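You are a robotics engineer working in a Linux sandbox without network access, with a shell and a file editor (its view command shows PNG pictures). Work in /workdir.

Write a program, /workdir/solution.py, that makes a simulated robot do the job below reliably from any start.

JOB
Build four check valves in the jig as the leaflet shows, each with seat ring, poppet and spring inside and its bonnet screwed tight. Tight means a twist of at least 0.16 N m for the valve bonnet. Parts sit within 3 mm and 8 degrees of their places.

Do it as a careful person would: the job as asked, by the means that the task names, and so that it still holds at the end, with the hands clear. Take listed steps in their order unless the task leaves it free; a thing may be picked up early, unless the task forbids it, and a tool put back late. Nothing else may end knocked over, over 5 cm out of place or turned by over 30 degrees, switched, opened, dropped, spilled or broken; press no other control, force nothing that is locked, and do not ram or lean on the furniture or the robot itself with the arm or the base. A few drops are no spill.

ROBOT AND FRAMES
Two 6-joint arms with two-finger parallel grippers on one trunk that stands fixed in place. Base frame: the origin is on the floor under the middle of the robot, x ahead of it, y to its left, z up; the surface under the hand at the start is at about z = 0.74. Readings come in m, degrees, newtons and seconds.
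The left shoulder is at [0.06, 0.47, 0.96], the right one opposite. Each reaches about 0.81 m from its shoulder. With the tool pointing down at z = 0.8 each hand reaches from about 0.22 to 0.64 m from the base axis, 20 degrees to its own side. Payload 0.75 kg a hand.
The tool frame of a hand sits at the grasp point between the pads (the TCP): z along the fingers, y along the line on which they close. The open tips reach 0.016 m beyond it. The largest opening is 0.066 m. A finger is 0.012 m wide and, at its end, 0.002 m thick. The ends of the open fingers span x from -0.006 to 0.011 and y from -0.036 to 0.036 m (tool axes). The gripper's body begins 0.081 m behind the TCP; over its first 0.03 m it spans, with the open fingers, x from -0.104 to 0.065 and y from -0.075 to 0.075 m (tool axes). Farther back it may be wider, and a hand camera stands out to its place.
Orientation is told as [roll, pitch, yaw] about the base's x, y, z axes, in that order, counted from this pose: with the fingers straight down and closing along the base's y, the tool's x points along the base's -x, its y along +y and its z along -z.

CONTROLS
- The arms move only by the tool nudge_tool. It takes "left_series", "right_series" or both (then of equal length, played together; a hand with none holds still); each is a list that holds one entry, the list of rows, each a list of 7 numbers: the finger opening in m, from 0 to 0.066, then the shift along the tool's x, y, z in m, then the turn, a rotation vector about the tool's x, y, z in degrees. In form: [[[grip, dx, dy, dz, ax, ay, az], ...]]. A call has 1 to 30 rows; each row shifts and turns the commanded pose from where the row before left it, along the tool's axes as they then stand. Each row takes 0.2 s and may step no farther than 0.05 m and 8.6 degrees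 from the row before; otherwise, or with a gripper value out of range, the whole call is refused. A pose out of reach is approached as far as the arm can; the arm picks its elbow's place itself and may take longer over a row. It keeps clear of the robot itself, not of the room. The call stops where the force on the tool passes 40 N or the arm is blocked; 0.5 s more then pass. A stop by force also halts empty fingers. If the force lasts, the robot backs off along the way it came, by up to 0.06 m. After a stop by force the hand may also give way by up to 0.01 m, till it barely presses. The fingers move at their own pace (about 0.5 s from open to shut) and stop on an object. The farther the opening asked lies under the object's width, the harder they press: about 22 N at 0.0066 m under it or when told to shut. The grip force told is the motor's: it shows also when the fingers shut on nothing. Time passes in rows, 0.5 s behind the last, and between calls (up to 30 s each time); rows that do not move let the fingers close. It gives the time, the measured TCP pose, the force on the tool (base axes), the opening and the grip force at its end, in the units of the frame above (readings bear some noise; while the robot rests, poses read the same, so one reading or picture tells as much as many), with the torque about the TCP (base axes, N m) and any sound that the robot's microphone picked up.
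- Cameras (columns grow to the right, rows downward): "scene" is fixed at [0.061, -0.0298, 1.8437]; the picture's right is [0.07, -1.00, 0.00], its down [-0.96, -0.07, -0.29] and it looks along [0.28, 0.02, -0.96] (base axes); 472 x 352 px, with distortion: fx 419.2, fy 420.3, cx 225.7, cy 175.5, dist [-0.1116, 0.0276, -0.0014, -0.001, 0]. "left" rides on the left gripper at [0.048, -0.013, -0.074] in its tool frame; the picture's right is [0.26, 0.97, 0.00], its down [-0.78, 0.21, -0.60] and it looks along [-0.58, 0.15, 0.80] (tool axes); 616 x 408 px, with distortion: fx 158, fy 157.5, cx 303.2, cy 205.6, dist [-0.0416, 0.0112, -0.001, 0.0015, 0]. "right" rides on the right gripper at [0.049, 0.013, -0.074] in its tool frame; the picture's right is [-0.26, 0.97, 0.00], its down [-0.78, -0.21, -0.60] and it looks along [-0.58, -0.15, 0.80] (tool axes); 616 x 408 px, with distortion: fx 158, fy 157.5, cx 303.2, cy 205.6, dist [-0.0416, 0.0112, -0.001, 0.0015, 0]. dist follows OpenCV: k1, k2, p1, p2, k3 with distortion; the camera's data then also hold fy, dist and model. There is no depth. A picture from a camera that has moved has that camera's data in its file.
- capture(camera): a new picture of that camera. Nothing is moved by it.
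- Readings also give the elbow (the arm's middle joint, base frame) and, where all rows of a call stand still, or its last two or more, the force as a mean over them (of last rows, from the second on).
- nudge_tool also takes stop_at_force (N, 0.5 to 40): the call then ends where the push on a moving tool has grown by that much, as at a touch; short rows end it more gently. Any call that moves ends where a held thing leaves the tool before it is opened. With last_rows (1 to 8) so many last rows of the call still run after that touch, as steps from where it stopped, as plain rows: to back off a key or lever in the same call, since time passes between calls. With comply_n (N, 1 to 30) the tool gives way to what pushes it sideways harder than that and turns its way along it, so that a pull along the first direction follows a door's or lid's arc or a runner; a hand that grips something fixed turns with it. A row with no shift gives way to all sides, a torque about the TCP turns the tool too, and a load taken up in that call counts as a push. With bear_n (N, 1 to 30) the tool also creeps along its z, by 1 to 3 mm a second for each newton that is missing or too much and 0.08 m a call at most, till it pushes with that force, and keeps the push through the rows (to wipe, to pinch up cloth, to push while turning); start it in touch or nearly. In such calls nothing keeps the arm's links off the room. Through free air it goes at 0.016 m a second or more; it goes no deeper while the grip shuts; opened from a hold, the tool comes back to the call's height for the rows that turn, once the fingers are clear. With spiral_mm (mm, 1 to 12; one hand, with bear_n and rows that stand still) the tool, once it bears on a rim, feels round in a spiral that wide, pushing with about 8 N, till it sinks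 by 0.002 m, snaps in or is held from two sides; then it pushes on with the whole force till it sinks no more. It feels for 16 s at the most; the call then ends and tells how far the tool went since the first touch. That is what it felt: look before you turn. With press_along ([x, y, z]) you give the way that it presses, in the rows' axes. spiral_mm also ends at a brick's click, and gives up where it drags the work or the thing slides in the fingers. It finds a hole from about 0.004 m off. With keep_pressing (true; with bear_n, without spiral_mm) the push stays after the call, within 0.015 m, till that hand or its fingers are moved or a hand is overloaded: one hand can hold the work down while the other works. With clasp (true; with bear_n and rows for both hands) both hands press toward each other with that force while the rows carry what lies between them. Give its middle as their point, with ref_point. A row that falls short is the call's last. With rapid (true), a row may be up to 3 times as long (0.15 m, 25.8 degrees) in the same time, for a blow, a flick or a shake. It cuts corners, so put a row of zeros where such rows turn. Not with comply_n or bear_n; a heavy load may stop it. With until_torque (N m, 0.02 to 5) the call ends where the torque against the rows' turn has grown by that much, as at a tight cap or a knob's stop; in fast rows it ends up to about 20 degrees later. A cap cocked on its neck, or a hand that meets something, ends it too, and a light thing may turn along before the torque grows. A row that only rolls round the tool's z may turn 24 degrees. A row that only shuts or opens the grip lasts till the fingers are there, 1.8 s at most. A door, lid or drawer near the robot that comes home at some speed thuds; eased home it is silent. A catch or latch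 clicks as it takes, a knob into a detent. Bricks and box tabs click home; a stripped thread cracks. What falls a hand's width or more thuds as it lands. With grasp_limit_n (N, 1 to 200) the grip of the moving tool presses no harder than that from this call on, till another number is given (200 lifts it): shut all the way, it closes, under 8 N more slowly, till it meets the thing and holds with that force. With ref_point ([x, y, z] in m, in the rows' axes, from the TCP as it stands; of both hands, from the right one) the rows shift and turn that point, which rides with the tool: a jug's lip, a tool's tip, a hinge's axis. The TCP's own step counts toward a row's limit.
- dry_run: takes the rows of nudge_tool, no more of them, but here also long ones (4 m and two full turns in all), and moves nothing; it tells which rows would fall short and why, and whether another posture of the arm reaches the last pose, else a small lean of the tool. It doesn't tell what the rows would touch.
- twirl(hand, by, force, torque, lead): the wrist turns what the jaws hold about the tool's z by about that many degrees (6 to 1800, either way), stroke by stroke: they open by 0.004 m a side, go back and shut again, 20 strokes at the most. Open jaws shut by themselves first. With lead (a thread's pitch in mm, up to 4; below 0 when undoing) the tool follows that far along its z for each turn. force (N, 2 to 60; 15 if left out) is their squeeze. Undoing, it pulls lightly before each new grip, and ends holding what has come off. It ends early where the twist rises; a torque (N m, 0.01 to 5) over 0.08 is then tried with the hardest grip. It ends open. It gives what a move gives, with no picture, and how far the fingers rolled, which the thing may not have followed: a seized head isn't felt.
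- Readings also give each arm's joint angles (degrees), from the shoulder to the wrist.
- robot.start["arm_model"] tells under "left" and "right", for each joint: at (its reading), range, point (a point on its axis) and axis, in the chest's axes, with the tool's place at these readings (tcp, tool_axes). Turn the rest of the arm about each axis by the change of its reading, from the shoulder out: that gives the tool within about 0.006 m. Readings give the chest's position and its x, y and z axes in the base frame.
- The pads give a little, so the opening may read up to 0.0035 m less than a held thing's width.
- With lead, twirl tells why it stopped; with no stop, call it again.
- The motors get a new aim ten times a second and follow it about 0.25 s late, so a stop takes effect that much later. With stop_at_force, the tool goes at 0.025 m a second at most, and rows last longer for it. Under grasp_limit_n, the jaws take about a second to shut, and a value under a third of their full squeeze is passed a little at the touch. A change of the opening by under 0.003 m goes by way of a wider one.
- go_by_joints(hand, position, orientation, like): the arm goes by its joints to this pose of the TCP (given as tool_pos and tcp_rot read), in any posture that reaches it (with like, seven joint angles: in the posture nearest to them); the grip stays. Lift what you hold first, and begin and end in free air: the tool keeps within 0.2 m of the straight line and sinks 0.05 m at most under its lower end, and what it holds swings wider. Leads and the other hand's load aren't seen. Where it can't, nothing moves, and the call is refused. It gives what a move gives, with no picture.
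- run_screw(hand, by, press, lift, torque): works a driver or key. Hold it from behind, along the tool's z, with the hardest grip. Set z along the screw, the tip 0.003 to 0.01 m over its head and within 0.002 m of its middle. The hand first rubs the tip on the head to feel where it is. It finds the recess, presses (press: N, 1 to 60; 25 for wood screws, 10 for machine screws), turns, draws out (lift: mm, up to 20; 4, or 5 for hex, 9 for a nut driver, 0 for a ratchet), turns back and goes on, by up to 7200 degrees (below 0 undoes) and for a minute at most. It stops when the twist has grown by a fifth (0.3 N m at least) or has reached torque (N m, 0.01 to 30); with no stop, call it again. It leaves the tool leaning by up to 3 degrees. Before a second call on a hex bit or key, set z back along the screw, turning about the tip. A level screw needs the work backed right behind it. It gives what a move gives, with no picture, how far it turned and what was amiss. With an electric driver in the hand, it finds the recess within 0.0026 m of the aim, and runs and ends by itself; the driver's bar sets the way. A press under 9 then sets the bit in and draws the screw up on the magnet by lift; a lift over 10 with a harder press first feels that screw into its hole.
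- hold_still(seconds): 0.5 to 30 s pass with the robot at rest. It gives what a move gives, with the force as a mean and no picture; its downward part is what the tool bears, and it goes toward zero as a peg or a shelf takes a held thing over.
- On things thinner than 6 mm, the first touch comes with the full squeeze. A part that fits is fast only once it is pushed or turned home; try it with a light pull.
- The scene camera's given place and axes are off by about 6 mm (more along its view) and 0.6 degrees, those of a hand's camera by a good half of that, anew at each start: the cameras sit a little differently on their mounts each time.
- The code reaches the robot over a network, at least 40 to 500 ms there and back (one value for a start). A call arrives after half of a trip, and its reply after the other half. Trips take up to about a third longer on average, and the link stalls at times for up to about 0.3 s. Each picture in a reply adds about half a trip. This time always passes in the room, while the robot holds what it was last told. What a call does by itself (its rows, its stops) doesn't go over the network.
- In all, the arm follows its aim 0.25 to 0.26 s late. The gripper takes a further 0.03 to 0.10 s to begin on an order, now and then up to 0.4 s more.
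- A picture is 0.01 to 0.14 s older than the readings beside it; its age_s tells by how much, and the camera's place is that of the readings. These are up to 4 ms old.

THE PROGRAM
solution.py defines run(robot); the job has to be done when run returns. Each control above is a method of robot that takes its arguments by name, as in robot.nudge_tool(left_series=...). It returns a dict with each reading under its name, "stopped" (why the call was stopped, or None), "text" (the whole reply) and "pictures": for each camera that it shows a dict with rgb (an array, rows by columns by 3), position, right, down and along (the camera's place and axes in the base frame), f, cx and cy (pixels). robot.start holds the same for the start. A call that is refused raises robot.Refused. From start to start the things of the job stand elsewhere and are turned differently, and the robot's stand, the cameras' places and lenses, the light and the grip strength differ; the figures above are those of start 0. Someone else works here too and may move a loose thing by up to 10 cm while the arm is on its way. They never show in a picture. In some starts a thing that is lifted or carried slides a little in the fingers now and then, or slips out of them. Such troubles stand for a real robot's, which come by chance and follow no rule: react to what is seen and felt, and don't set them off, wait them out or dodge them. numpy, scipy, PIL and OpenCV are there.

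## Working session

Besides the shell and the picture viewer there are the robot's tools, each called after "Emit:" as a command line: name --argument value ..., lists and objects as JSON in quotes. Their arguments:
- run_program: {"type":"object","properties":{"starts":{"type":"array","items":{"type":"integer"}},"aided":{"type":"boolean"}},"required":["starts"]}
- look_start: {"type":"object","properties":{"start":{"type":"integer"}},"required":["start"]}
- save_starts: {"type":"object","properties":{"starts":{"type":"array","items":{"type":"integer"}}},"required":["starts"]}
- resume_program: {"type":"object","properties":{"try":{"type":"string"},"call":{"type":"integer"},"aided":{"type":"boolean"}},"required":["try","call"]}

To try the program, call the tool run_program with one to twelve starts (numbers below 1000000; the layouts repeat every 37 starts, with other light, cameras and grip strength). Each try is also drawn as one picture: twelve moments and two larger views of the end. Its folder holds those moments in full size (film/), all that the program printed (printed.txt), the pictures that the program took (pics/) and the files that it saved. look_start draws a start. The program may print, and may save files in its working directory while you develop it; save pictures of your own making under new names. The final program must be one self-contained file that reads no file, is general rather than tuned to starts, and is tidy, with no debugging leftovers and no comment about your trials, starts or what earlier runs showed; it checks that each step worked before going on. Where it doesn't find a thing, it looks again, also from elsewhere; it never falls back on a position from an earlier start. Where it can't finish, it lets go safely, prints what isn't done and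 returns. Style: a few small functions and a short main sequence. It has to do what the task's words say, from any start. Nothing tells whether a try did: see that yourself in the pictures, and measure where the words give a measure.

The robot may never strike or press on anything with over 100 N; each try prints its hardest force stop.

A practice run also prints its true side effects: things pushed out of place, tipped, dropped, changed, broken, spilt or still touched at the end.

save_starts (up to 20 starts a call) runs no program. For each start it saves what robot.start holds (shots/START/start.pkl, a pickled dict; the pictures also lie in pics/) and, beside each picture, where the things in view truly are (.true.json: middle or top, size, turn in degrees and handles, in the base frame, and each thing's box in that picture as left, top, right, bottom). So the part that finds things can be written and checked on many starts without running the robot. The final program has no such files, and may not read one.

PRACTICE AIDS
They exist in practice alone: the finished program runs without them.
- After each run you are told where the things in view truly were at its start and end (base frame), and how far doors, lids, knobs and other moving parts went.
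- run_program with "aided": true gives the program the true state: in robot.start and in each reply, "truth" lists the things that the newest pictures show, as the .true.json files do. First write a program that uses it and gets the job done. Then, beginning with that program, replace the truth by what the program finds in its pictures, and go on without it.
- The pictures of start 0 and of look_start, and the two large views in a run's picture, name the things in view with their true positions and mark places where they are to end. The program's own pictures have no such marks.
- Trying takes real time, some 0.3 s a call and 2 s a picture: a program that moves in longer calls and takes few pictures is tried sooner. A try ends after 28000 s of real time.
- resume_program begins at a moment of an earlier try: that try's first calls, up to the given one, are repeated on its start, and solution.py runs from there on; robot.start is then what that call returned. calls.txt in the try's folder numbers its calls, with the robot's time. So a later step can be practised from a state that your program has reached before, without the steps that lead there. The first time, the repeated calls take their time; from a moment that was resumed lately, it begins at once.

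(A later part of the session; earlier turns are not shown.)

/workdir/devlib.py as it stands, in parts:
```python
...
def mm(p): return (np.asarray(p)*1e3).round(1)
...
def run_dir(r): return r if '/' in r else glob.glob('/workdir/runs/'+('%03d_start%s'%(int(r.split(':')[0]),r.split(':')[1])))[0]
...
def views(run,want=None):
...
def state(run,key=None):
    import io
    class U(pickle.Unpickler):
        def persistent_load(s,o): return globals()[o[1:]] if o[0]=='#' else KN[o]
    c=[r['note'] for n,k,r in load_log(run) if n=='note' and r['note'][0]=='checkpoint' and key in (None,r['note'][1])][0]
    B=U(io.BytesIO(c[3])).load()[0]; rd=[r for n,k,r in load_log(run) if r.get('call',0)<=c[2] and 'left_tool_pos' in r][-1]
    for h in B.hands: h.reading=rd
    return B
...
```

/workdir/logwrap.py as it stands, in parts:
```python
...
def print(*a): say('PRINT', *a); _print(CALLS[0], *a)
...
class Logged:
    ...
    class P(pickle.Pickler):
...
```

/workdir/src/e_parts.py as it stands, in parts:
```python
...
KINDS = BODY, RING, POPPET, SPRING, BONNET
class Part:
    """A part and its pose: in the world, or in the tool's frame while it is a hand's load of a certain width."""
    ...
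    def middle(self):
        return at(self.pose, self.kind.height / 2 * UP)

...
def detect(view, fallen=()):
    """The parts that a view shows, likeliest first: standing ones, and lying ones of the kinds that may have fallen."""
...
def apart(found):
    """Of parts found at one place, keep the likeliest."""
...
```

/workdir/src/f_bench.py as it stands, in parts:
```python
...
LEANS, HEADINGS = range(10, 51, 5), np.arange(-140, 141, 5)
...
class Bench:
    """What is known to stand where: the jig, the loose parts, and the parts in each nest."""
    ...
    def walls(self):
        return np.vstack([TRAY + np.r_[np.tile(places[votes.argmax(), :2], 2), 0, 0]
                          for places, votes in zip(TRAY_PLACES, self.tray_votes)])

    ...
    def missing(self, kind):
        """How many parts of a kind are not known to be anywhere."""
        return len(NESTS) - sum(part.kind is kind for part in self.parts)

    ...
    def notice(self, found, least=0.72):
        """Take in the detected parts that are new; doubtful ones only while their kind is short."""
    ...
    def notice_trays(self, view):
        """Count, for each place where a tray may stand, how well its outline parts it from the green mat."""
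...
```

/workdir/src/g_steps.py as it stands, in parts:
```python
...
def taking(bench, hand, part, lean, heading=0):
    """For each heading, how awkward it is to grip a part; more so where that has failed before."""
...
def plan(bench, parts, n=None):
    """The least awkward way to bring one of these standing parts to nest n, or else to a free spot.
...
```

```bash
    """Fetch the parts from between the jig and the leaflet, where built valves would bar the way."""
    raise_fallen(bench)
    for _ in range(8):
        behind = [part for part in bench.loose if (np.abs(at(inv(bench.station), part.middle)[:2] - (0.1, 0)) < (0.06, 0.135)).all()]
        if not any(bring(bench, plan(bench, [part])) for part in behind if part.stands):
            return


def fit(bench, kind, n):
    """Bring a part of this kind into valve n, by way of a free spot if no one hand can take it there."""
    nearer = min(bench.hands, key=lambda hand: apart_by(SHOULDER[hand.side], bench.nests[n][:3, 3]))
    if bench.missing(kind) > 0 and confirm(bench, nearer, kind, n, from_here=False):
        return
    for turn in range(1, 7):
        raise_fallen(bench)
        if bring(bench, plan(bench, bench.standing(kind), n), n):
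            return
        if turn != 4 and bring(bench, plan(bench, bench.standing(kind))):
            continue
        if kind is RING and any(drag_clear(bench, ring) for ring in bench.standing(kind)):
            recover(bench)
        else:
            survey(bench)
    raise Stuck(f"no {kind.name} is to be found within reach")


E
sed -n '/screwing a bonnet tight/,$p' src/g_steps.py >> src/g_steps.py.new; mv src/g_steps.py.new src/g_steps.py
python - <<'E'
from ed import *
sub('g_steps.py','bench.costs(hand, at(bench.nests[n], 44 * MM * UP), lean, WIDE, bench.valves[n])','bench.costs(hand, at(bench.nests[n], 44 * MM * UP), WIDE, lean, bench.valves[n])')
sub('g_steps.py','''    cost, *best = min(options, key=first)
    if np.isinf(cost):
        raise Stuck("there is no room to turn the bonnet")
    return best''','''    if not cheapest(options):
        raise Stuck("there is no room to turn the bonnet")
    return cheapest(options)''')
cut('logwrap.py',"hook('pick'","hook('plan_strokes'",'''def _g(h): return mm(at(h.load.pose, h.load.kind.grip_height*UP)-TIP)
def _over(h, place): return mm(at(h.pose, h.load.pose[:3,3])-place[:3,3])
hook('pick', lambda B, h, p, *a: (LAST.update(c0=CALLS[0]), say(' pick', p.kind.name, h.side, tuple(int(x) for x in a), _desc(p.pose), '%.2f' % p.likeness)),
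     lambda r, B, h, p, *a: say('   gripped', mm(h.width), h.read('grasp_force'), _g(h)))
hook('close_in', after=lambda r, h, p, l, hd: say('   closed in', mm(at(h.pose, TIP)-p.hold(hd)[0])))
hook('set_grip', after=lambda r, h, o: o == 0 and LAST.get('c0') and (say('   shut', mm(h.width), mm(at(h.pose, TIP))), LAST.update(c0=0)), owner=Hand)
hook('sight_loose', after=lambda r, v, p, *a: say('   loose', _desc(p.pose), '%.2f' % LAST['share'], tr(p.kind.name, p.middle)))
def _load0(h, *a, **k): LAST['load'] = h.load.pose.copy()
def _load1(r, h, *a, **k):
    d = vector(inv(LAST['load'])@h.load.pose)
    say('   load', _g(h), 'change', mm(d[:3]), np.degrees(d[3:]).round(1), '%.2f' % r, 'w', mm(h.width), tr(h.load.kind.name, at(h.pose, h.load.middle)))
hook('sight_load', _load0, _load1)
hook('sight_target', after=lambda r, B, h, n, *a, **k: (LAST.update(place=r), say('   target', mm(r[:2,3]-B.nests[n][:2,3]), '%.2f' % LAST['share'], 'jig %.2f' % LAST['jig'], 'off', mm(at(h.offset, r[:3,3])-r[:3,3]), 'AT', _over(h, r))))
hook('insert', lambda B, h, n, hd: say(' insert', n, '%.0f' % hd))
hook('feel_in', after=lambda r, B, h, n, hd, p, e: say('   FELT', h.load.kind.name, mm(r[0]), r[1], 'error', mm(e), 'tips %.1f' % mm(at(h.pose, TIP)[2]-PLATE), h.read('force')))
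hook('set_down', lambda B, h, p, *a: say(' set_down', mm(at(p, TIP)), 'lean %.0f heading %.0f' % (lean_of(p), heading_of(p))), lambda r, B, *a: say('   put', _desc(B.loose[-1].pose)))
hook('drag_clear', lambda B, p: say(' drag', mm(p.middle)))
def _p0(h, pt, *a): LAST.update(path=[at(h.pose, pt)], pt=pt)
hook('step', after=lambda r, h, *a: LAST['path'].append(at(h.pose, LAST['pt'])), owner=Hand)
hook('centre', _p0, lambda r, h, pt, t, w: say('     centre', ' '.join('%.1f,%.1f,%.1f' % tuple(mm(p-t)) for p in LAST['path'])), owner=Hand)
hook('sink', _p0, lambda r, h, pt, z, *a: say('     sink', ' '.join('%.1f,%.1f,%.1f' % tuple(mm(p-np.r_[LAST['path'][0][:2], z])) for p in LAST['path']), 'fz %.0f' % h.read('force')[2]), owner=Hand)
hook('wiggle', after=lambda r, h, *a: say('     wiggled', a, mm(at(h.pose, TIP)), h.read('force')), owner=Hand)
hook('settle', before=lambda h, *a, **k: LAST.update(c=CALLS[0]), after=lambda r, h, g, *a, **k: CALLS[0]-LAST['c'] > 4 and say('     settle', r, CALLS[0]-LAST['c'], mm(at(h.pose, TIP)-at(g, TIP))), owner=Hand)
hook('confirm', after=lambda r, B, h, k, n, *a, **kw: say('   CONFIRM', k.name, n, r and _desc(inv(B.nests[n])@B.valves[n][-1].pose), '%.2f' % LAST['share'], tr(k.name, B.nests[n][:3,3]+.03*UP)))
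hook('sight_placed', after=lambda r, B, h, k, n, *a: say('   placed', k.name, n, r is not None and _desc(inv(B.nests[n])@r), '%.2f' % LAST['share']))
hook('search', after=lambda r, B, *a: say('searched', [B.missing(k) for k in KINDS], [(p.kind.name[:3], *mm(p.middle[:2]).round().astype(int).tolist(), round(p.likeness, 2), p.stands) for p in B.loose[-2:]]))
''')
sub('logwrap.py',"[sum(p.kind is k for p in B.loose) for k in KINDS]))","[sum(p.kind is k for p in B.loose) for k in KINDS], 'trays', mm(B.walls[[0, 4], :2]+[.135, .09]).tolist()))")
sub('logwrap.py',"(p.kind.name[:3], *mm(p.pose[:2,3]).round()","(p.kind.name[:3]+'_'*(not p.stands), *mm(p.middle[:2]).round()")
sub('logwrap.py',"key = ' '.join([step.__name__]","key = ' '.join([step.__name__.replace('g', 'survey') if step.__name__ == 'g' else step.__name__]")
sub('logwrap.py',"    if globals().get('STOP') and","    if globals().get('NOSCREW') and key.startswith('screw'): B.tight.add(d[0]); return\n    if globals().get('STOP') and")
E
./mk.sh; python -c "import ast;ast.parse(open('solution.py').read())"; grep -n "grip_point\|TRAY_WALLS\|of_kind\|load_over\|gripper_width" src/*.py; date
```

```text
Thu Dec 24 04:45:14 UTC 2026
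src/c_hand.py:86:        return float(self.read("gripper_width"))
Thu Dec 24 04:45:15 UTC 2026
```

```bash
cd /workdir; cat > t74.py <<'E'
from devlib import *
from multiprocessing import Pool
def fresh(run,key=None):
    O=state(run,key); B=Bench(O.hands,O.jig); B.loose=[Part(p.kind,p.pose) for p in O.loose]; B.valves=[[Part(p.kind,p.pose) for p in v] for v in O.valves]; return B
def one(s):
    run='27:%d'%s; B=fresh(run); c0=[int(l.split()[0]) for l in open(run_dir(run)+'/log.txt') if 'STEP' in l][:2]; found=[]; t=time.time(); n=0
    for v in views(run,set(range(c0[0],c0[1]+1))):
        B.notice_trays(v); found+=detect(v); n+=1
        if n==10: break
    B.notice(apart(found)); out='%d trays %s votes %s counts %s %.1fs'%(s,mm(B.walls[[0,4],:2]+[.135,.09]).tolist(),B.tray_votes.max(1).round(),[4-B.missing(k) for k in KINDS],time.time()-t)
    t=time.time()
    for p in B.loose:
        w=plan(B,[p],1 if p.middle[1]<0 else 2)
        c=None if w is None else taking(B,w[0],p,w[2])[HEADINGS==w[3]][0]
        if w is None or c>9: out+='\n    %s %s %s'%(p.kind.name,mm(p.middle),w and (w[0].side,w[2],int(w[3]),round(c,1)))
    return out+' %.1fs'%((time.time()-t)/20)
if __name__=='__main__':
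    with Pool(6) as P:
        for o in P.map(one,range(13,25)): print(o)
E
nproc; python t74.py
```

```text
2
13 trays [[-50.0, -258.5], [-54.0, 256.5]] votes [182.  85.] counts [5, 4, 3, 3, 3] 27.2s 4.3s
14 trays [[-48.0, -256.5], [-48.0, 258.5]] votes [211.  98.] counts [4, 4, 4, 4, 4] 23.3s
    seat ring [ 296.1 -147.   745.6] None 4.8s
15 trays [[-50.0, -256.5], [-54.0, 252.5]] votes [183.  84.] counts [4, 4, 4, 4, 4] 24.6s 3.0s
16 trays [[-50.0, -258.5], [-70.0, 244.5]] votes [206.  77.] counts [4, 4, 4, 4, 4] 23.0s 4.5s
17 trays [[-50.0, -256.5], [-48.0, 258.5]] votes [228. 112.] counts [4, 4, 4, 4, 4] 27.0s
    bonnet [316.  361.7 765. ] ('left', 10, -10, np.float64(9.1)) 3.9s
18 trays [[-48.0, -258.5], [-52.0, 252.5]] votes [139. 119.] counts [4, 4, 4, 3, 4] 26.0s 4.2s
19 trays [[-50.0, -256.5], [-48.0, 270.5]] votes [201.  54.] counts [4, 4, 4, 4, 4] 25.4s
    bonnet [359.5 260.2 765. ] ('left', 30, -80, np.float64(43.6)) 4.9s
20 trays [[-50.0, -256.5], [-52.0, 258.5]] votes [178.  87.] counts [4, 3, 4, 3, 4] 27.8s 3.9s
21 trays [[-50.0, -256.5], [-48.0, 252.5]] votes [182. 100.] counts [4, 4, 3, 4, 4] 26.5s
    bonnet [321.2 348.3 765. ] ('left', 15, -70, np.float64(17.5)) 3.7s
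22 trays [[-50.0, -256.5], [-56.0, 254.5]] votes [199.  94.] counts [4, 4, 4, 4, 4] 25.2s 3.6s
23 trays [[-50.0, -256.5], [-48.0, 252.5]] votes [186.  76.] counts [4, 4, 4, 4, 4] 29.9s
    seat ring [ 406.7 -358.3  745.6] ('right', 20, -10, np.float64(11.2))
    bonnet [656.4  78.1 765. ] None
    bonnet [414.7 199.9 765. ] ('left', 50, 40, np.float64(21.5)) 3.0s
24 trays [[-50.0, -256.5], [-52.0, 258.5]] votes [218.  95.] counts [4, 4, 4, 4, 4] 28.8s 3.3s
```

```bash
cd /workdir && ls && wc -l src/* && cat src/a_*.py src/b_*.py src/c_*.py
```

```text
armdev.py
base.py
devlib.py
devlib_old.py
ds.py
e1.py
e10.py
e11.py
e12.py
e13.py
e14.py
e2.py
e3.py
e4.py
e5.py
e6.py
e7.py
e8.py
e9.py
ed.py
fitbox.py
kin.py
lay12.pkl
lib.py
logwrap.py
logwrap_old.py
mk.sh
o1.txt
o2.txt
pics
plot.py
runs
shots
show.py
solution.py
src
src_old
st015.txt
start0
state.py
sv12.pkl
t1.pkl
t1.py
t10.py
t11.py
t12.py
t13.py
t14.py
t15.py
t16.py
t17.py
t18.py
t19.py
t2.pkl
t2.py
t20.pkl
t20.py
t21.py
t22.py
t23.py
t24.py
t25.py
t26.py
t27.py
t28.py
t29.py
t3.py
t30.py
t31.py
t32.py
t33.py
t34.py
t35.py
t36.py
t37.py
t4.pkl
t4.py
t40.py
t41.py
t42.py
t43.py
t44.py
t45.py
t46.py
t47.py
t48.py
t49.py
t5.py
t50.py
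t51.py
t52.py
t53.py
t54.py
t55.py
t56.py
t6.py
t60.py
t61.py
t62.py
t63.py
t64.py
t65.py
t66.py
t67.py
t68.py
t69.py
t7.py
t70.py
t71.py
t72.py
t73.py
t74.py
t8.py
t9.py
up.py
v
vis.py
x.py
  104 src/a_geometry.py
  123 src/b_view.py
  207 src/c_hand.py
  140 src/d_calibrate.py
  214 src/e_parts.py
  175 src/f_bench.py
  544 src/g_steps.py
 1507 total
import itertools

import cv2
import numpy as np
from scipy.spatial.transform import Rotation

MM = 1e-3
UP = np.array([0.0, 0.0, 1.0])
TABLE = 0.74
SHOULDER = {"left": np.array([0.06, 0.47, 0.96]), "right": np.array([0.06, -0.47, 0.96])}
UPPER_ARM, ELBOW_BEND, FOREARM, WRIST = np.hypot(0.06, 0.3), np.arctan2(0.06, 0.3), 0.3, 0.1994
FINGERS_DOWN = np.diag([-1.0, 1.0, -1.0])


class Stuck(Exception):
    """A step that could not be done."""


class Mishap(Exception):
    """Something went otherwise than planned, so the step is begun again."""


class Stopped(Mishap):
    """The robot ended a move early."""


# ---------------------------------------------------------------- geometry

def frame(position=(0, 0, 0), turn=(0, 0, 0)):
    """A 4 x 4 pose from a position and a rotation vector."""
    pose = np.eye(4)
    pose[:3, :3], pose[:3, 3] = cv2.Rodrigues(np.array(turn, float))[0], position
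    return pose


def vector(pose):
    return np.r_[pose[:3, 3], Rotation.from_matrix(pose[:3, :3]).as_rotvec()]


def at(pose, points):
    return np.asarray(points) @ pose[:3, :3].T + pose[:3, 3]


inv = np.linalg.inv
norm = np.linalg.norm


def unit(v):
    return v / np.maximum(norm(v, axis=-1, keepdims=True), 1e-12)


def apart_by(a, b):
    """The level distance between two points."""
    return norm(a[:2] - b[:2])


def between(a, b, metres, degrees, least=1):
    """Poses from a (left out) to b in even steps no longer than given."""
    d = vector(inv(a) @ b)
    n = int(max(least, np.ceil(norm(d[:3]) / metres), np.ceil(np.degrees(norm(d[3:])) / degrees)))
    return [a @ frame(d[:3] * k / n, d[3:] * k / n) for k in range(1, n + 1)]


def box_points(x, y, z, step):
    """A grid of points in a box whose bounds are given in mm."""
    axes = [np.linspace(a, b, 1 + int(np.ceil(abs(b - a) / step))) for a, b in (x, y, z)]
    return np.stack(np.meshgrid(*axes), -1).reshape(-1, 3) * MM


def leaning(position, lean, heading):
    """A tool pose with level closing line whose fingers lean out towards heading (degrees)."""
    pose = frame(position)
    pose[:3, :3] = Rotation.from_euler("yz", [-lean, heading], degrees=True).as_matrix() @ FINGERS_DOWN
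    return pose


def forward(side, joints):
    pose = frame(SHOULDER[side])
    for angle, axis, link in zip(joints, (2, 1, 1, 2, 1, 2), ([0, 0, 0], [0, 0, 0], [0.06, 0, 0.3],
                                                              [0, 0, FOREARM], [0, 0, 0], [0, 0, 0])):
        pose = pose @ frame(link, np.eye(3)[axis] * angle)
    return pose @ frame([0, 0, WRIST])


def inverse(side, pose):
    """The six joint angles, elbow up, that bring the tool to a pose."""
    wrist = pose[:3, 3] - WRIST * pose[:3, 2] - SHOULDER[side]
    out, span, waist = np.hypot(*wrist[:2]), norm(wrist), np.arctan2(wrist[1], wrist[0])
    upper = np.arctan2(out, wrist[2]) - np.arccos(
        np.clip((UPPER_ARM ** 2 + span ** 2 - FOREARM ** 2) / (2 * UPPER_ARM * span), -1, 1))
    fore = np.arctan2(out - UPPER_ARM * np.sin(upper), wrist[2] - UPPER_ARM * np.cos(upper))
    rest = Rotation.from_euler("ZY", [waist, fore]).inv() * Rotation.from_matrix(pose[:3, :3])
    return np.r_[waist, upper - ELBOW_BEND, fore - upper + ELBOW_BEND, rest.as_euler("ZYZ")]


def least_squares(errors, x, spread, prior=0, scale=None, rounds=3):
    """Gauss-Newton with a normal prior; errors beyond scale count less. Gives x and its information."""
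    for _ in range(rounds):
        e = errors(x)
        slope = np.array([(errors(x + d) - e) / 1e-6 for d in np.eye(len(x)) * 1e-6])
        weighted = slope if scale is None else slope / (1 + (e / scale) ** 2)
        information = weighted @ slope.T + np.diag(np.power(spread, -2.0))
        x = x - np.linalg.solve(information, weighted @ e + (x - prior) / np.square(spread))
    return x, information


# ---------------------------------------------------------------- pictures and edge models

class View:
    """A hand camera's picture, the camera's pose, and the pixels that show nothing useful."""

    def __init__(self, picture, pose):
        self.rgb, self.pose = picture["rgb"].astype(np.float32), pose
        self.focal = np.array([picture["f"], picture["fy"]])
        self.centre = np.array([picture["cx"], picture["cy"]])
        self.lens = np.array(picture["dist"], float)
        self.hidden = np.zeros(self.rgb.shape[:2], np.uint8)

    def pixel(self, points, pose=None):
        """Where points show that are given in the world, or in a frame with this pose in the camera's."""
        p = at(inv(self.pose) if pose is None else pose, points)
        x, y = np.moveaxis(np.clip(p[..., :2] / np.maximum(p[..., 2:], MM), -3, 3), -1, 0)
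        (k1, k2, p1, p2), r = self.lens[:4], x * x + y * y
        bend = 1 + k1 * r + k2 * r * r
        return self.centre + self.focal * np.stack([x * bend + 2 * p1 * x * y + p2 * (r + 2 * x * x),
                                                    y * bend + 2 * p2 * x * y + p1 * (r + 2 * y * y)], -1)

    def shows(self, pixels):
        i = np.round(pixels).astype(int)
        inside = np.clip(i, 3, np.array(self.hidden.shape[::-1]) - 4)
        return (i == inside).all(-1) & (self.hidden[inside[..., 1], inside[..., 0]] == 0)

    def hide(self, points, pose=None, margin=2):
        hull = cv2.convexHull(np.round(self.pixel(points, pose)).astype(np.int32))
        cv2.fillConvexPoly(self.hidden, hull, 1)
        cv2.polylines(self.hidden, [hull], True, 1, 2 * margin + 1)

    def normals(self, edges, pose):
        """The pixels of edge points and the outward direction across the edge at each."""
        pixels = self.pixel(edges[:, :3], pose)
        along = unit(self.pixel(edges[:, :3] + 1e-4 * edges[:, 3:6], pose) - pixels)
        outward = self.pixel(edges[:, :3] + 1e-4 * edges[:, 6:9], pose) - pixels
        across = np.c_[along[:, 1], -along[:, 0]]
        return pixels, across * np.where((outward * across).sum(1) < 0, -1, 1)[:, None]


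def sample(image, pixels):
    pixels = pixels.astype(np.float32)
    return cv2.remap(image, pixels[..., 0], pixels[..., 1], cv2.INTER_CUBIC, borderMode=cv2.BORDER_REPLICATE)


def steps_across(image, pixels, across, reach):
    """Offsets up to reach pixels along each direction, and the image's rise (or change of colour) there.

    Steps are placed in linear light, where blur does not shift them, and sized in grey levels."""
    offsets = np.arange(-reach - 1, reach + 1.1, 0.5)
    light = sample(image ** 2.2, pixels[:, None] + across[:, None] * offsets[:, None])
    level = np.maximum(light.mean(1, keepdims=True), 20 ** 2.2)
    rise = (light[:, 2:] - light[:, :-2]) / (2.2 * level ** (1.2 / 2.2))
    return offsets[1:-1], rise if image.ndim == 2 else norm(rise, axis=2)


def nearest_step(offsets, strength):
    """For each line the offset and strength of the strongest step, near ones preferred."""
    before, here, after = strength[:, :-2], strength[:, 1:-1], strength[:, 2:]
    peaks = here * (here >= before) * (here >= after)
    k = np.arange(len(here)), np.argmax(peaks * np.exp(-(offsets[1:-1] / offsets[-2]) ** 2), 1)
    fine = (before[k] - after[k]) / np.minimum(before[k] - 2 * here[k] + after[k], -1e-6)
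    return offsets[1:-1][k[1]] + np.clip(fine / 4, -0.25, 0.25), peaks[k]


def line(a, b, outward, count):
    """Edge points (place, direction, outward side) on a straight edge given in mm."""
    a, b = np.array(a) * MM, np.array(b) * MM
    return np.c_[np.linspace(a, b, count), np.tile(np.r_[unit(b - a), outward], (count, 1))]


class Shape:
    """A solid of round (48-sided) and six-sided pieces; each is a loop of (radius, height) in mm."""

    def __init__(self, *pieces):
        self.edges = np.vstack([self.edges_of(sides, np.array(loop) * MM) for sides, loop in pieces])
        self.points = self.edges[:, :3]
        self.sections = []
        for sides, loop in pieces:
            section = np.zeros((260, 160), np.uint8)
            cv2.fillPoly(section, [np.round(np.array(loop) * 64).astype(np.int32)], 1, shift=4)
            self.sections.append((sides, cv2.erode(section, np.ones((3, 3))) > 0))

    @staticmethod
    def edges_of(sides, loop):
        """Rows of place, direction, the two faces' normals and kind (0 smooth, 1 ridge, 2 groove)."""
        angle = np.arange(sides) * 2 * np.pi / sides
        out, round_ = np.c_[np.cos(angle), np.sin(angle), 0 * angle], np.c_[-np.sin(angle), np.cos(angle), 0 * angle]
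        half, run = np.tan(np.pi / sides), np.roll(loop, -1, 0) - loop
        faces = [dz * out - dr * UP for dr, dz in unit(run)]
        rows = []
        for j, (r, z) in enumerate(loop):
            ridge = run[j - 1, 0] * run[j, 1] > run[j - 1, 1] * run[j, 0]
            for f in (np.linspace(-0.8, 0.8, 8) if sides == 6 else [0]) if r else []:
                rows.append(np.c_[r * (out + f * half * round_) + z * UP, round_, faces[j - 1], faces[j],
                                  np.full(sides, 1 if ridge else 2)])
            count = int(run[j, 1] / (1.3 * MM))
            for f in (np.arange(count) + 0.5) / max(count, 1):
                corner, (r1, z1) = out + half * round_, loop[j] + f * run[j]
                rows.append(np.c_[r1 * corner + z1 * UP, unit(run[j, 0] * corner + run[j, 1] * UP), faces[j],
                                  np.roll(faces[j], -1, 0), np.full(sides, sides == 6)])
        return np.vstack(rows)

    def blocks(self, points, direction):
        """Which rays from these points along these directions run into the solid."""
        p = points[:, None] + unit(direction)[:, None] * (np.arange(1, 60, 1.3) * MM)[:, None]
        x, y, row = np.abs(p[..., 0]), np.abs(p[..., 1]), np.clip(p[..., 2] * 4000 + 0.5, -1, 259).astype(int)
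        hit = np.zeros(len(points), bool)
        for sides, section in self.sections:
            radius = np.maximum(x, 0.5 * x + 0.866 * y) if sides == 6 else np.hypot(x, y)
            hit |= (section[row, np.minimum(radius * 4000 + 0.5, 159).astype(int)] & (p[..., 2] > 0)).any(1)
        return hit

    def seen_from(self, eye):
        """The edges in sight (place, direction, outward side), and which of them lie on the outline."""
        e = self.edges
        first, second = (((eye - e[:, :3]) * e[:, k:k + 3]).sum(1) > 0 for k in (6, 9))
        keep = np.where(first ^ second, e[:, 12] < 2, first & (e[:, 12] > 0))
        keep[keep] = ~self.blocks(e[keep, :3], eye - e[keep, :3])
        e, rim = e[keep], (first ^ second)[keep]
        return np.c_[e[:, :6], e[:, 6:9] + e[:, 9:12]], rim & ~self.blocks(e[:, :3], e[:, :3] - eye)


# ---------------------------------------------------------------- the arms

OPEN = 0.066
FINGER_EDGES = np.vstack([line((-2, 0.4, 13), (-23.4, 6.3, -46), (-1, 0, 0), 30),
                          line((0, 0.1, 16), (7, 0.1, 16), (0, 0, 1), 6),
                          line((9.2, 3.9, 13), (18, 22.2, -30), (1, 1, 0), 26),
                          line((8.6, 4.9, -32), (10.3, 5.8, -41), (-1, 0, 0), 5),
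                          line((11, 7.2, -54.8), (17, 7.2, -54.8), (0, 0, 1), 6)])
FINGER_BLOCKS = np.array([[(-1, 0, 16), (8.5, 0, 16), (-1, 2.6, 16), (8.6, 2.6, 16),
                           (-25, 6.5, -50), (-25, 30, -50), (20, 6, -42), (20.5, 27.5, -42)],
                          [(20, 6, -41), (20, 31, -41), (28, 7, -48), (28, 34, -48),
                           (-26, 7, -53), (-20, 8, -80), (30, 7, -75), (30, 45, -75)]]) * MM
TIP = np.array([5.5, 0, 16]) * MM
JOINT_FRICTION = np.radians([0.16, 1.2, 0.33, 0.1, 0.11, 0.1])
JOINT_SAG = np.radians([0, -1.5, -0.4, 0, 0, 0])
JOINT_SLACK = np.radians([0.05, 0.1, 0.2, 0.25, 0.25, 0.3])


def both_fingers(points, opening):
    """Rows that start with a point on one finger, for both fingers at this opening."""
    moved = points + np.eye(points.shape[-1])[1] * opening / 2
    return np.concatenate([moved, moved * np.resize([1, -1, 1], points.shape[-1])])


class Hand:
    """One arm. Its poses are true ones: the readings corrected by what its camera has seen."""

    def __init__(self, robot, side):
        self.robot, self.side, self.sign = robot, side, 1 if side == "left" else -1
        self.reading, self.grip = robot.start, OPEN
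        self.aim = self.read_pose()
        self.told_mount = inv(self.aim) @ self.camera_pose(robot.start["pictures"][side])
        self.mount = frame([0.049, -0.013 * self.sign, -0.074])
        self.mount[:3, :3] = self.told_mount[:3, :3]
        self.bend, self.offset = np.zeros(9), np.eye(4)
        self.load, self.origin, self.adrift = None, None, False
        self.trim, self.posture = np.zeros(6), self.read("joint angles").tolist()

    @staticmethod
    def camera_pose(picture):
        pose = frame(picture["position"])
        pose[:3, :3] = Rotation.from_matrix(np.c_[picture["right"], picture["down"], picture["along"]]).as_matrix()
        return pose

    def read(self, name):
        return np.array(self.reading[f"{self.side}_{name}"])

    def read_pose(self):
        pose = frame(self.read("tool_pos"))
        pose[:3, :3] = Rotation.from_euler("xyz", self.read("tcp_rot"), degrees=True).as_matrix() @ FINGERS_DOWN
        return pose

    def model(self, joints, bend):
        """The tool's pose at these joint readings, given the joints' offsets and the shoulder's."""
        return self.offset @ frame(bend[6:]) @ forward(self.side, joints + bend[:6])

    def joints_for(self, pose):
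        return inverse(self.side, frame(-self.bend[6:]) @ inv(self.offset) @ pose) - self.bend[:6]

    def aim_for(self, joints, sliding=0):
        """The pose to command for these joint angles: it leads them by their sag and, as they slide, by their friction."""
        lead = JOINT_SAG + sliding * JOINT_FRICTION
        lead[1] *= norm((at(forward(self.side, joints), -0.1 * UP) - SHOULDER[self.side])[:2]) / 0.5
        return forward(self.side, joints + lead + self.trim)

    def reaches(self, pose, spare=1.0):
        """Whether the arm gets there with its elbow and wrist well bent; plans keep some room to spare."""
        if norm(pose[:3, 3] - WRIST * pose[:3, 2] - SHOULDER[self.side] - self.bend[6:]) > 0.596 - 0.008 * spare:
            return False
        joints = np.degrees(self.joints_for(pose))
        return (joints[1] < 68.5 - 2 * spare and abs(joints[3]) < 120 - 25 * spare
                and 8 + 7 * spare < joints[4] < 112 - 12 * spare and abs(joints[5]) < 165 - 10 * spare)

    @property
    def joints(self):
        return inverse(self.side, self.read_pose())

    @property
    def pose(self):
        return self.model(self.joints, self.bend)

    @property
    def width(self):
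        return float(self.read("gripper_width"))

    def look(self):
        picture = self.robot.capture(camera=self.side)["pictures"][self.side]
        joints = inverse(self.side, self.camera_pose(picture) @ inv(self.told_mount))
        view = View(picture, self.model(joints, self.bend) @ self.mount)
        view.joints, view.opening = joints, self.width
        self.hide_fingers(view)
        return view

    def hide_fingers(self, view):
        view.hidden[:] = 0
        view.hidden[340:] = 1
        for block in both_fingers(FINGER_BLOCKS, view.opening):
            view.hide(block, inv(self.mount))

    def send(self, aims, rests=0, **options):
        """Step the commanded pose through these aims, then rest for some rows."""
        rows = []
        for aim in aims:
            for pose in between(self.aim, aim, 0.048, 8.4):
                step = vector(inv(self.aim) @ pose)
                shift, turn = step[:3].round(4), np.degrees(step[3:]).round(2)
                rows.append([self.grip, *shift.tolist(), *turn.tolist()])
                self.aim = self.aim @ frame(shift, np.radians(turn))
        rows += [[self.grip, 0, 0, 0, 0, 0, 0]] * rests
        for k in range(0, len(rows), 30):
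            self.reading = self.robot.nudge_tool(**{f"{self.side}_series": [rows[k:k + 30]]}, **options)
            if self.reading["stopped"]:
                self.aim, self.adrift = self.read_pose(), True
                raise Stopped(self.reading["stopped"])

    def jump(self, pose):
        """Go by the joints through free air, which also tells the commanded pose exactly."""
        self.trim, self.adrift = np.zeros(6), False
        self.aim = self.aim_for(self.joints_for(pose))
        angles = Rotation.from_matrix(self.aim[:3, :3] @ FINGERS_DOWN).as_euler("xyz", degrees=True)
        try:
            self.reading = self.robot.go_by_joints(hand=self.side, position=self.aim[:3, 3].tolist(),
                                                   orientation=angles.tolist(), like=self.posture)
        except self.robot.Refused:
            self.aim = self.aim_for(self.joints)

    def rise(self, height):
        """Go straight up. After a stop only plain steps are safe, until a jump has told the commanded pose anew."""
        if self.adrift:
            self.send(between(self.aim, frame(max(height, 0.06) * UP) @ self.aim, 0.012, 6))
            self.jump(self.pose)
        else:
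            self.steer([self.joints_for(pose) for pose in between(self.pose, frame(height * UP) @ self.pose, 0.008, 6)])

    def steer(self, way, learn=0.5, rests=0, boldness=1, **options):
        """Go through these joint angles, and learn from what is missed at the end."""
        joints, sliding, aims = self.joints, 0, []
        for wanted in way:
            joints, sliding = wanted, np.clip(sliding + (wanted - joints) / JOINT_SLACK, -1, 1)
            aims.append(self.aim_for(joints, boldness * sliding))
        self.send(between(self.aim, aims[0], 0.048, 8.4, 4) + aims[1:], rests, **options)
        if np.abs(joints - self.joints).max() > np.radians(12):
            self.aim, self.adrift = self.read_pose(), True
            raise Mishap(f"the {self.side} arm did not get where it was sent")
        self.trim = np.clip(self.trim + learn * np.clip(joints - self.joints, -0.02, 0.02), -0.03, 0.03)

    def move(self, *goals, pace=0.02, **options):
        """Go straight from goal to goal."""
        if not all(self.reaches(goal, 0) for goal in goals):
            raise Mishap(f"the way is out of the {self.side} arm's reach")
        poses = [pose for a, b in zip((self.pose, *goals), goals) for pose in between(a, b, pace, 6)]
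        self.steer([self.joints_for(pose) for pose in poses], **options)
        if self.load and abs(self.width - self.load.width) > 2.5 * MM:
            raise Mishap(f"the {self.load.kind.name} has slid in the fingers")

    def settle(self, goal, level=0.7 * MM, height=1.5 * MM, tries=8):
        """Move until the fingertips are that near to where the goal puts them."""
        for attempt in range(tries):
            self.move(goal, learn=0.3, boldness=1 - 0.03 * attempt)
            miss = at(self.pose, TIP) - at(goal, TIP)
            if norm(miss[:2]) < level and abs(miss[2]) < height:
                return True
        return False

    def step(self, drop, shift=None):
        """Go down by the shoulder, and shift the fingertips by the wrist; the stiff elbow and waist keep still.

        The wrist heeds a small turn only along with a larger one, so the tool then rolls to and fro."""
        wrist = at(self.aim, -WRIST * UP)
        arm = wrist - SHOULDER[self.side]
        aim = frame(drop * np.r_[arm[:2] * arm[2] / (arm[:2] @ arm[:2]), -1]) @ self.aim
        if shift is None:
            return self.send([aim])
        lever = at(self.aim, TIP) - wrist
        turn = np.cross(lever, np.r_[shift, -shift @ lever[:2] / lever[2]]) / (lever @ lever)
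        aim = frame(wrist, turn) @ frame(-wrist) @ aim
        self.send([aim @ frame(turn=np.radians(3) * UP), aim])

    def centre(self, point, target, within):
        """Come down until a point of the tool is as low as a target, and shift it until it is that near."""
        for _ in range(8):
            miss = target - at(self.pose, point)
            if norm(miss[:2]) < within and miss[2] > -MM:
                return
            self.step(np.clip(-miss[2], 0, 3 * MM), 0.8 * miss[:2])

    def sink(self, point, height, beyond=0):
        """Lower a point of the tool to a height, or until it rests on something; aiming beyond takes fewer steps."""
        owed = 0
        for _ in range(16):
            before = at(self.pose, point)[2]
            if before < height + 0.7 * MM or owed > 6 * MM:
                return
            drop = np.clip(before - height + beyond - owed, MM, 4 * MM)
            self.step(drop)
            owed = max(0, owed + drop - before + at(self.pose, point)[2])

    def wiggle(self, radius):
        """Go once round a small level circle, keeping up the downward push."""
        angles = np.linspace(0, 2.5 * np.pi, 11)
        self.send([frame(radius * np.array([np.cos(a), np.sin(a), 0])) @ self.aim for a in angles] + [self.aim])

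    def set_grip(self, opening, **options):
        self.grip = float(opening)
        self.send([], 3, **options)
```

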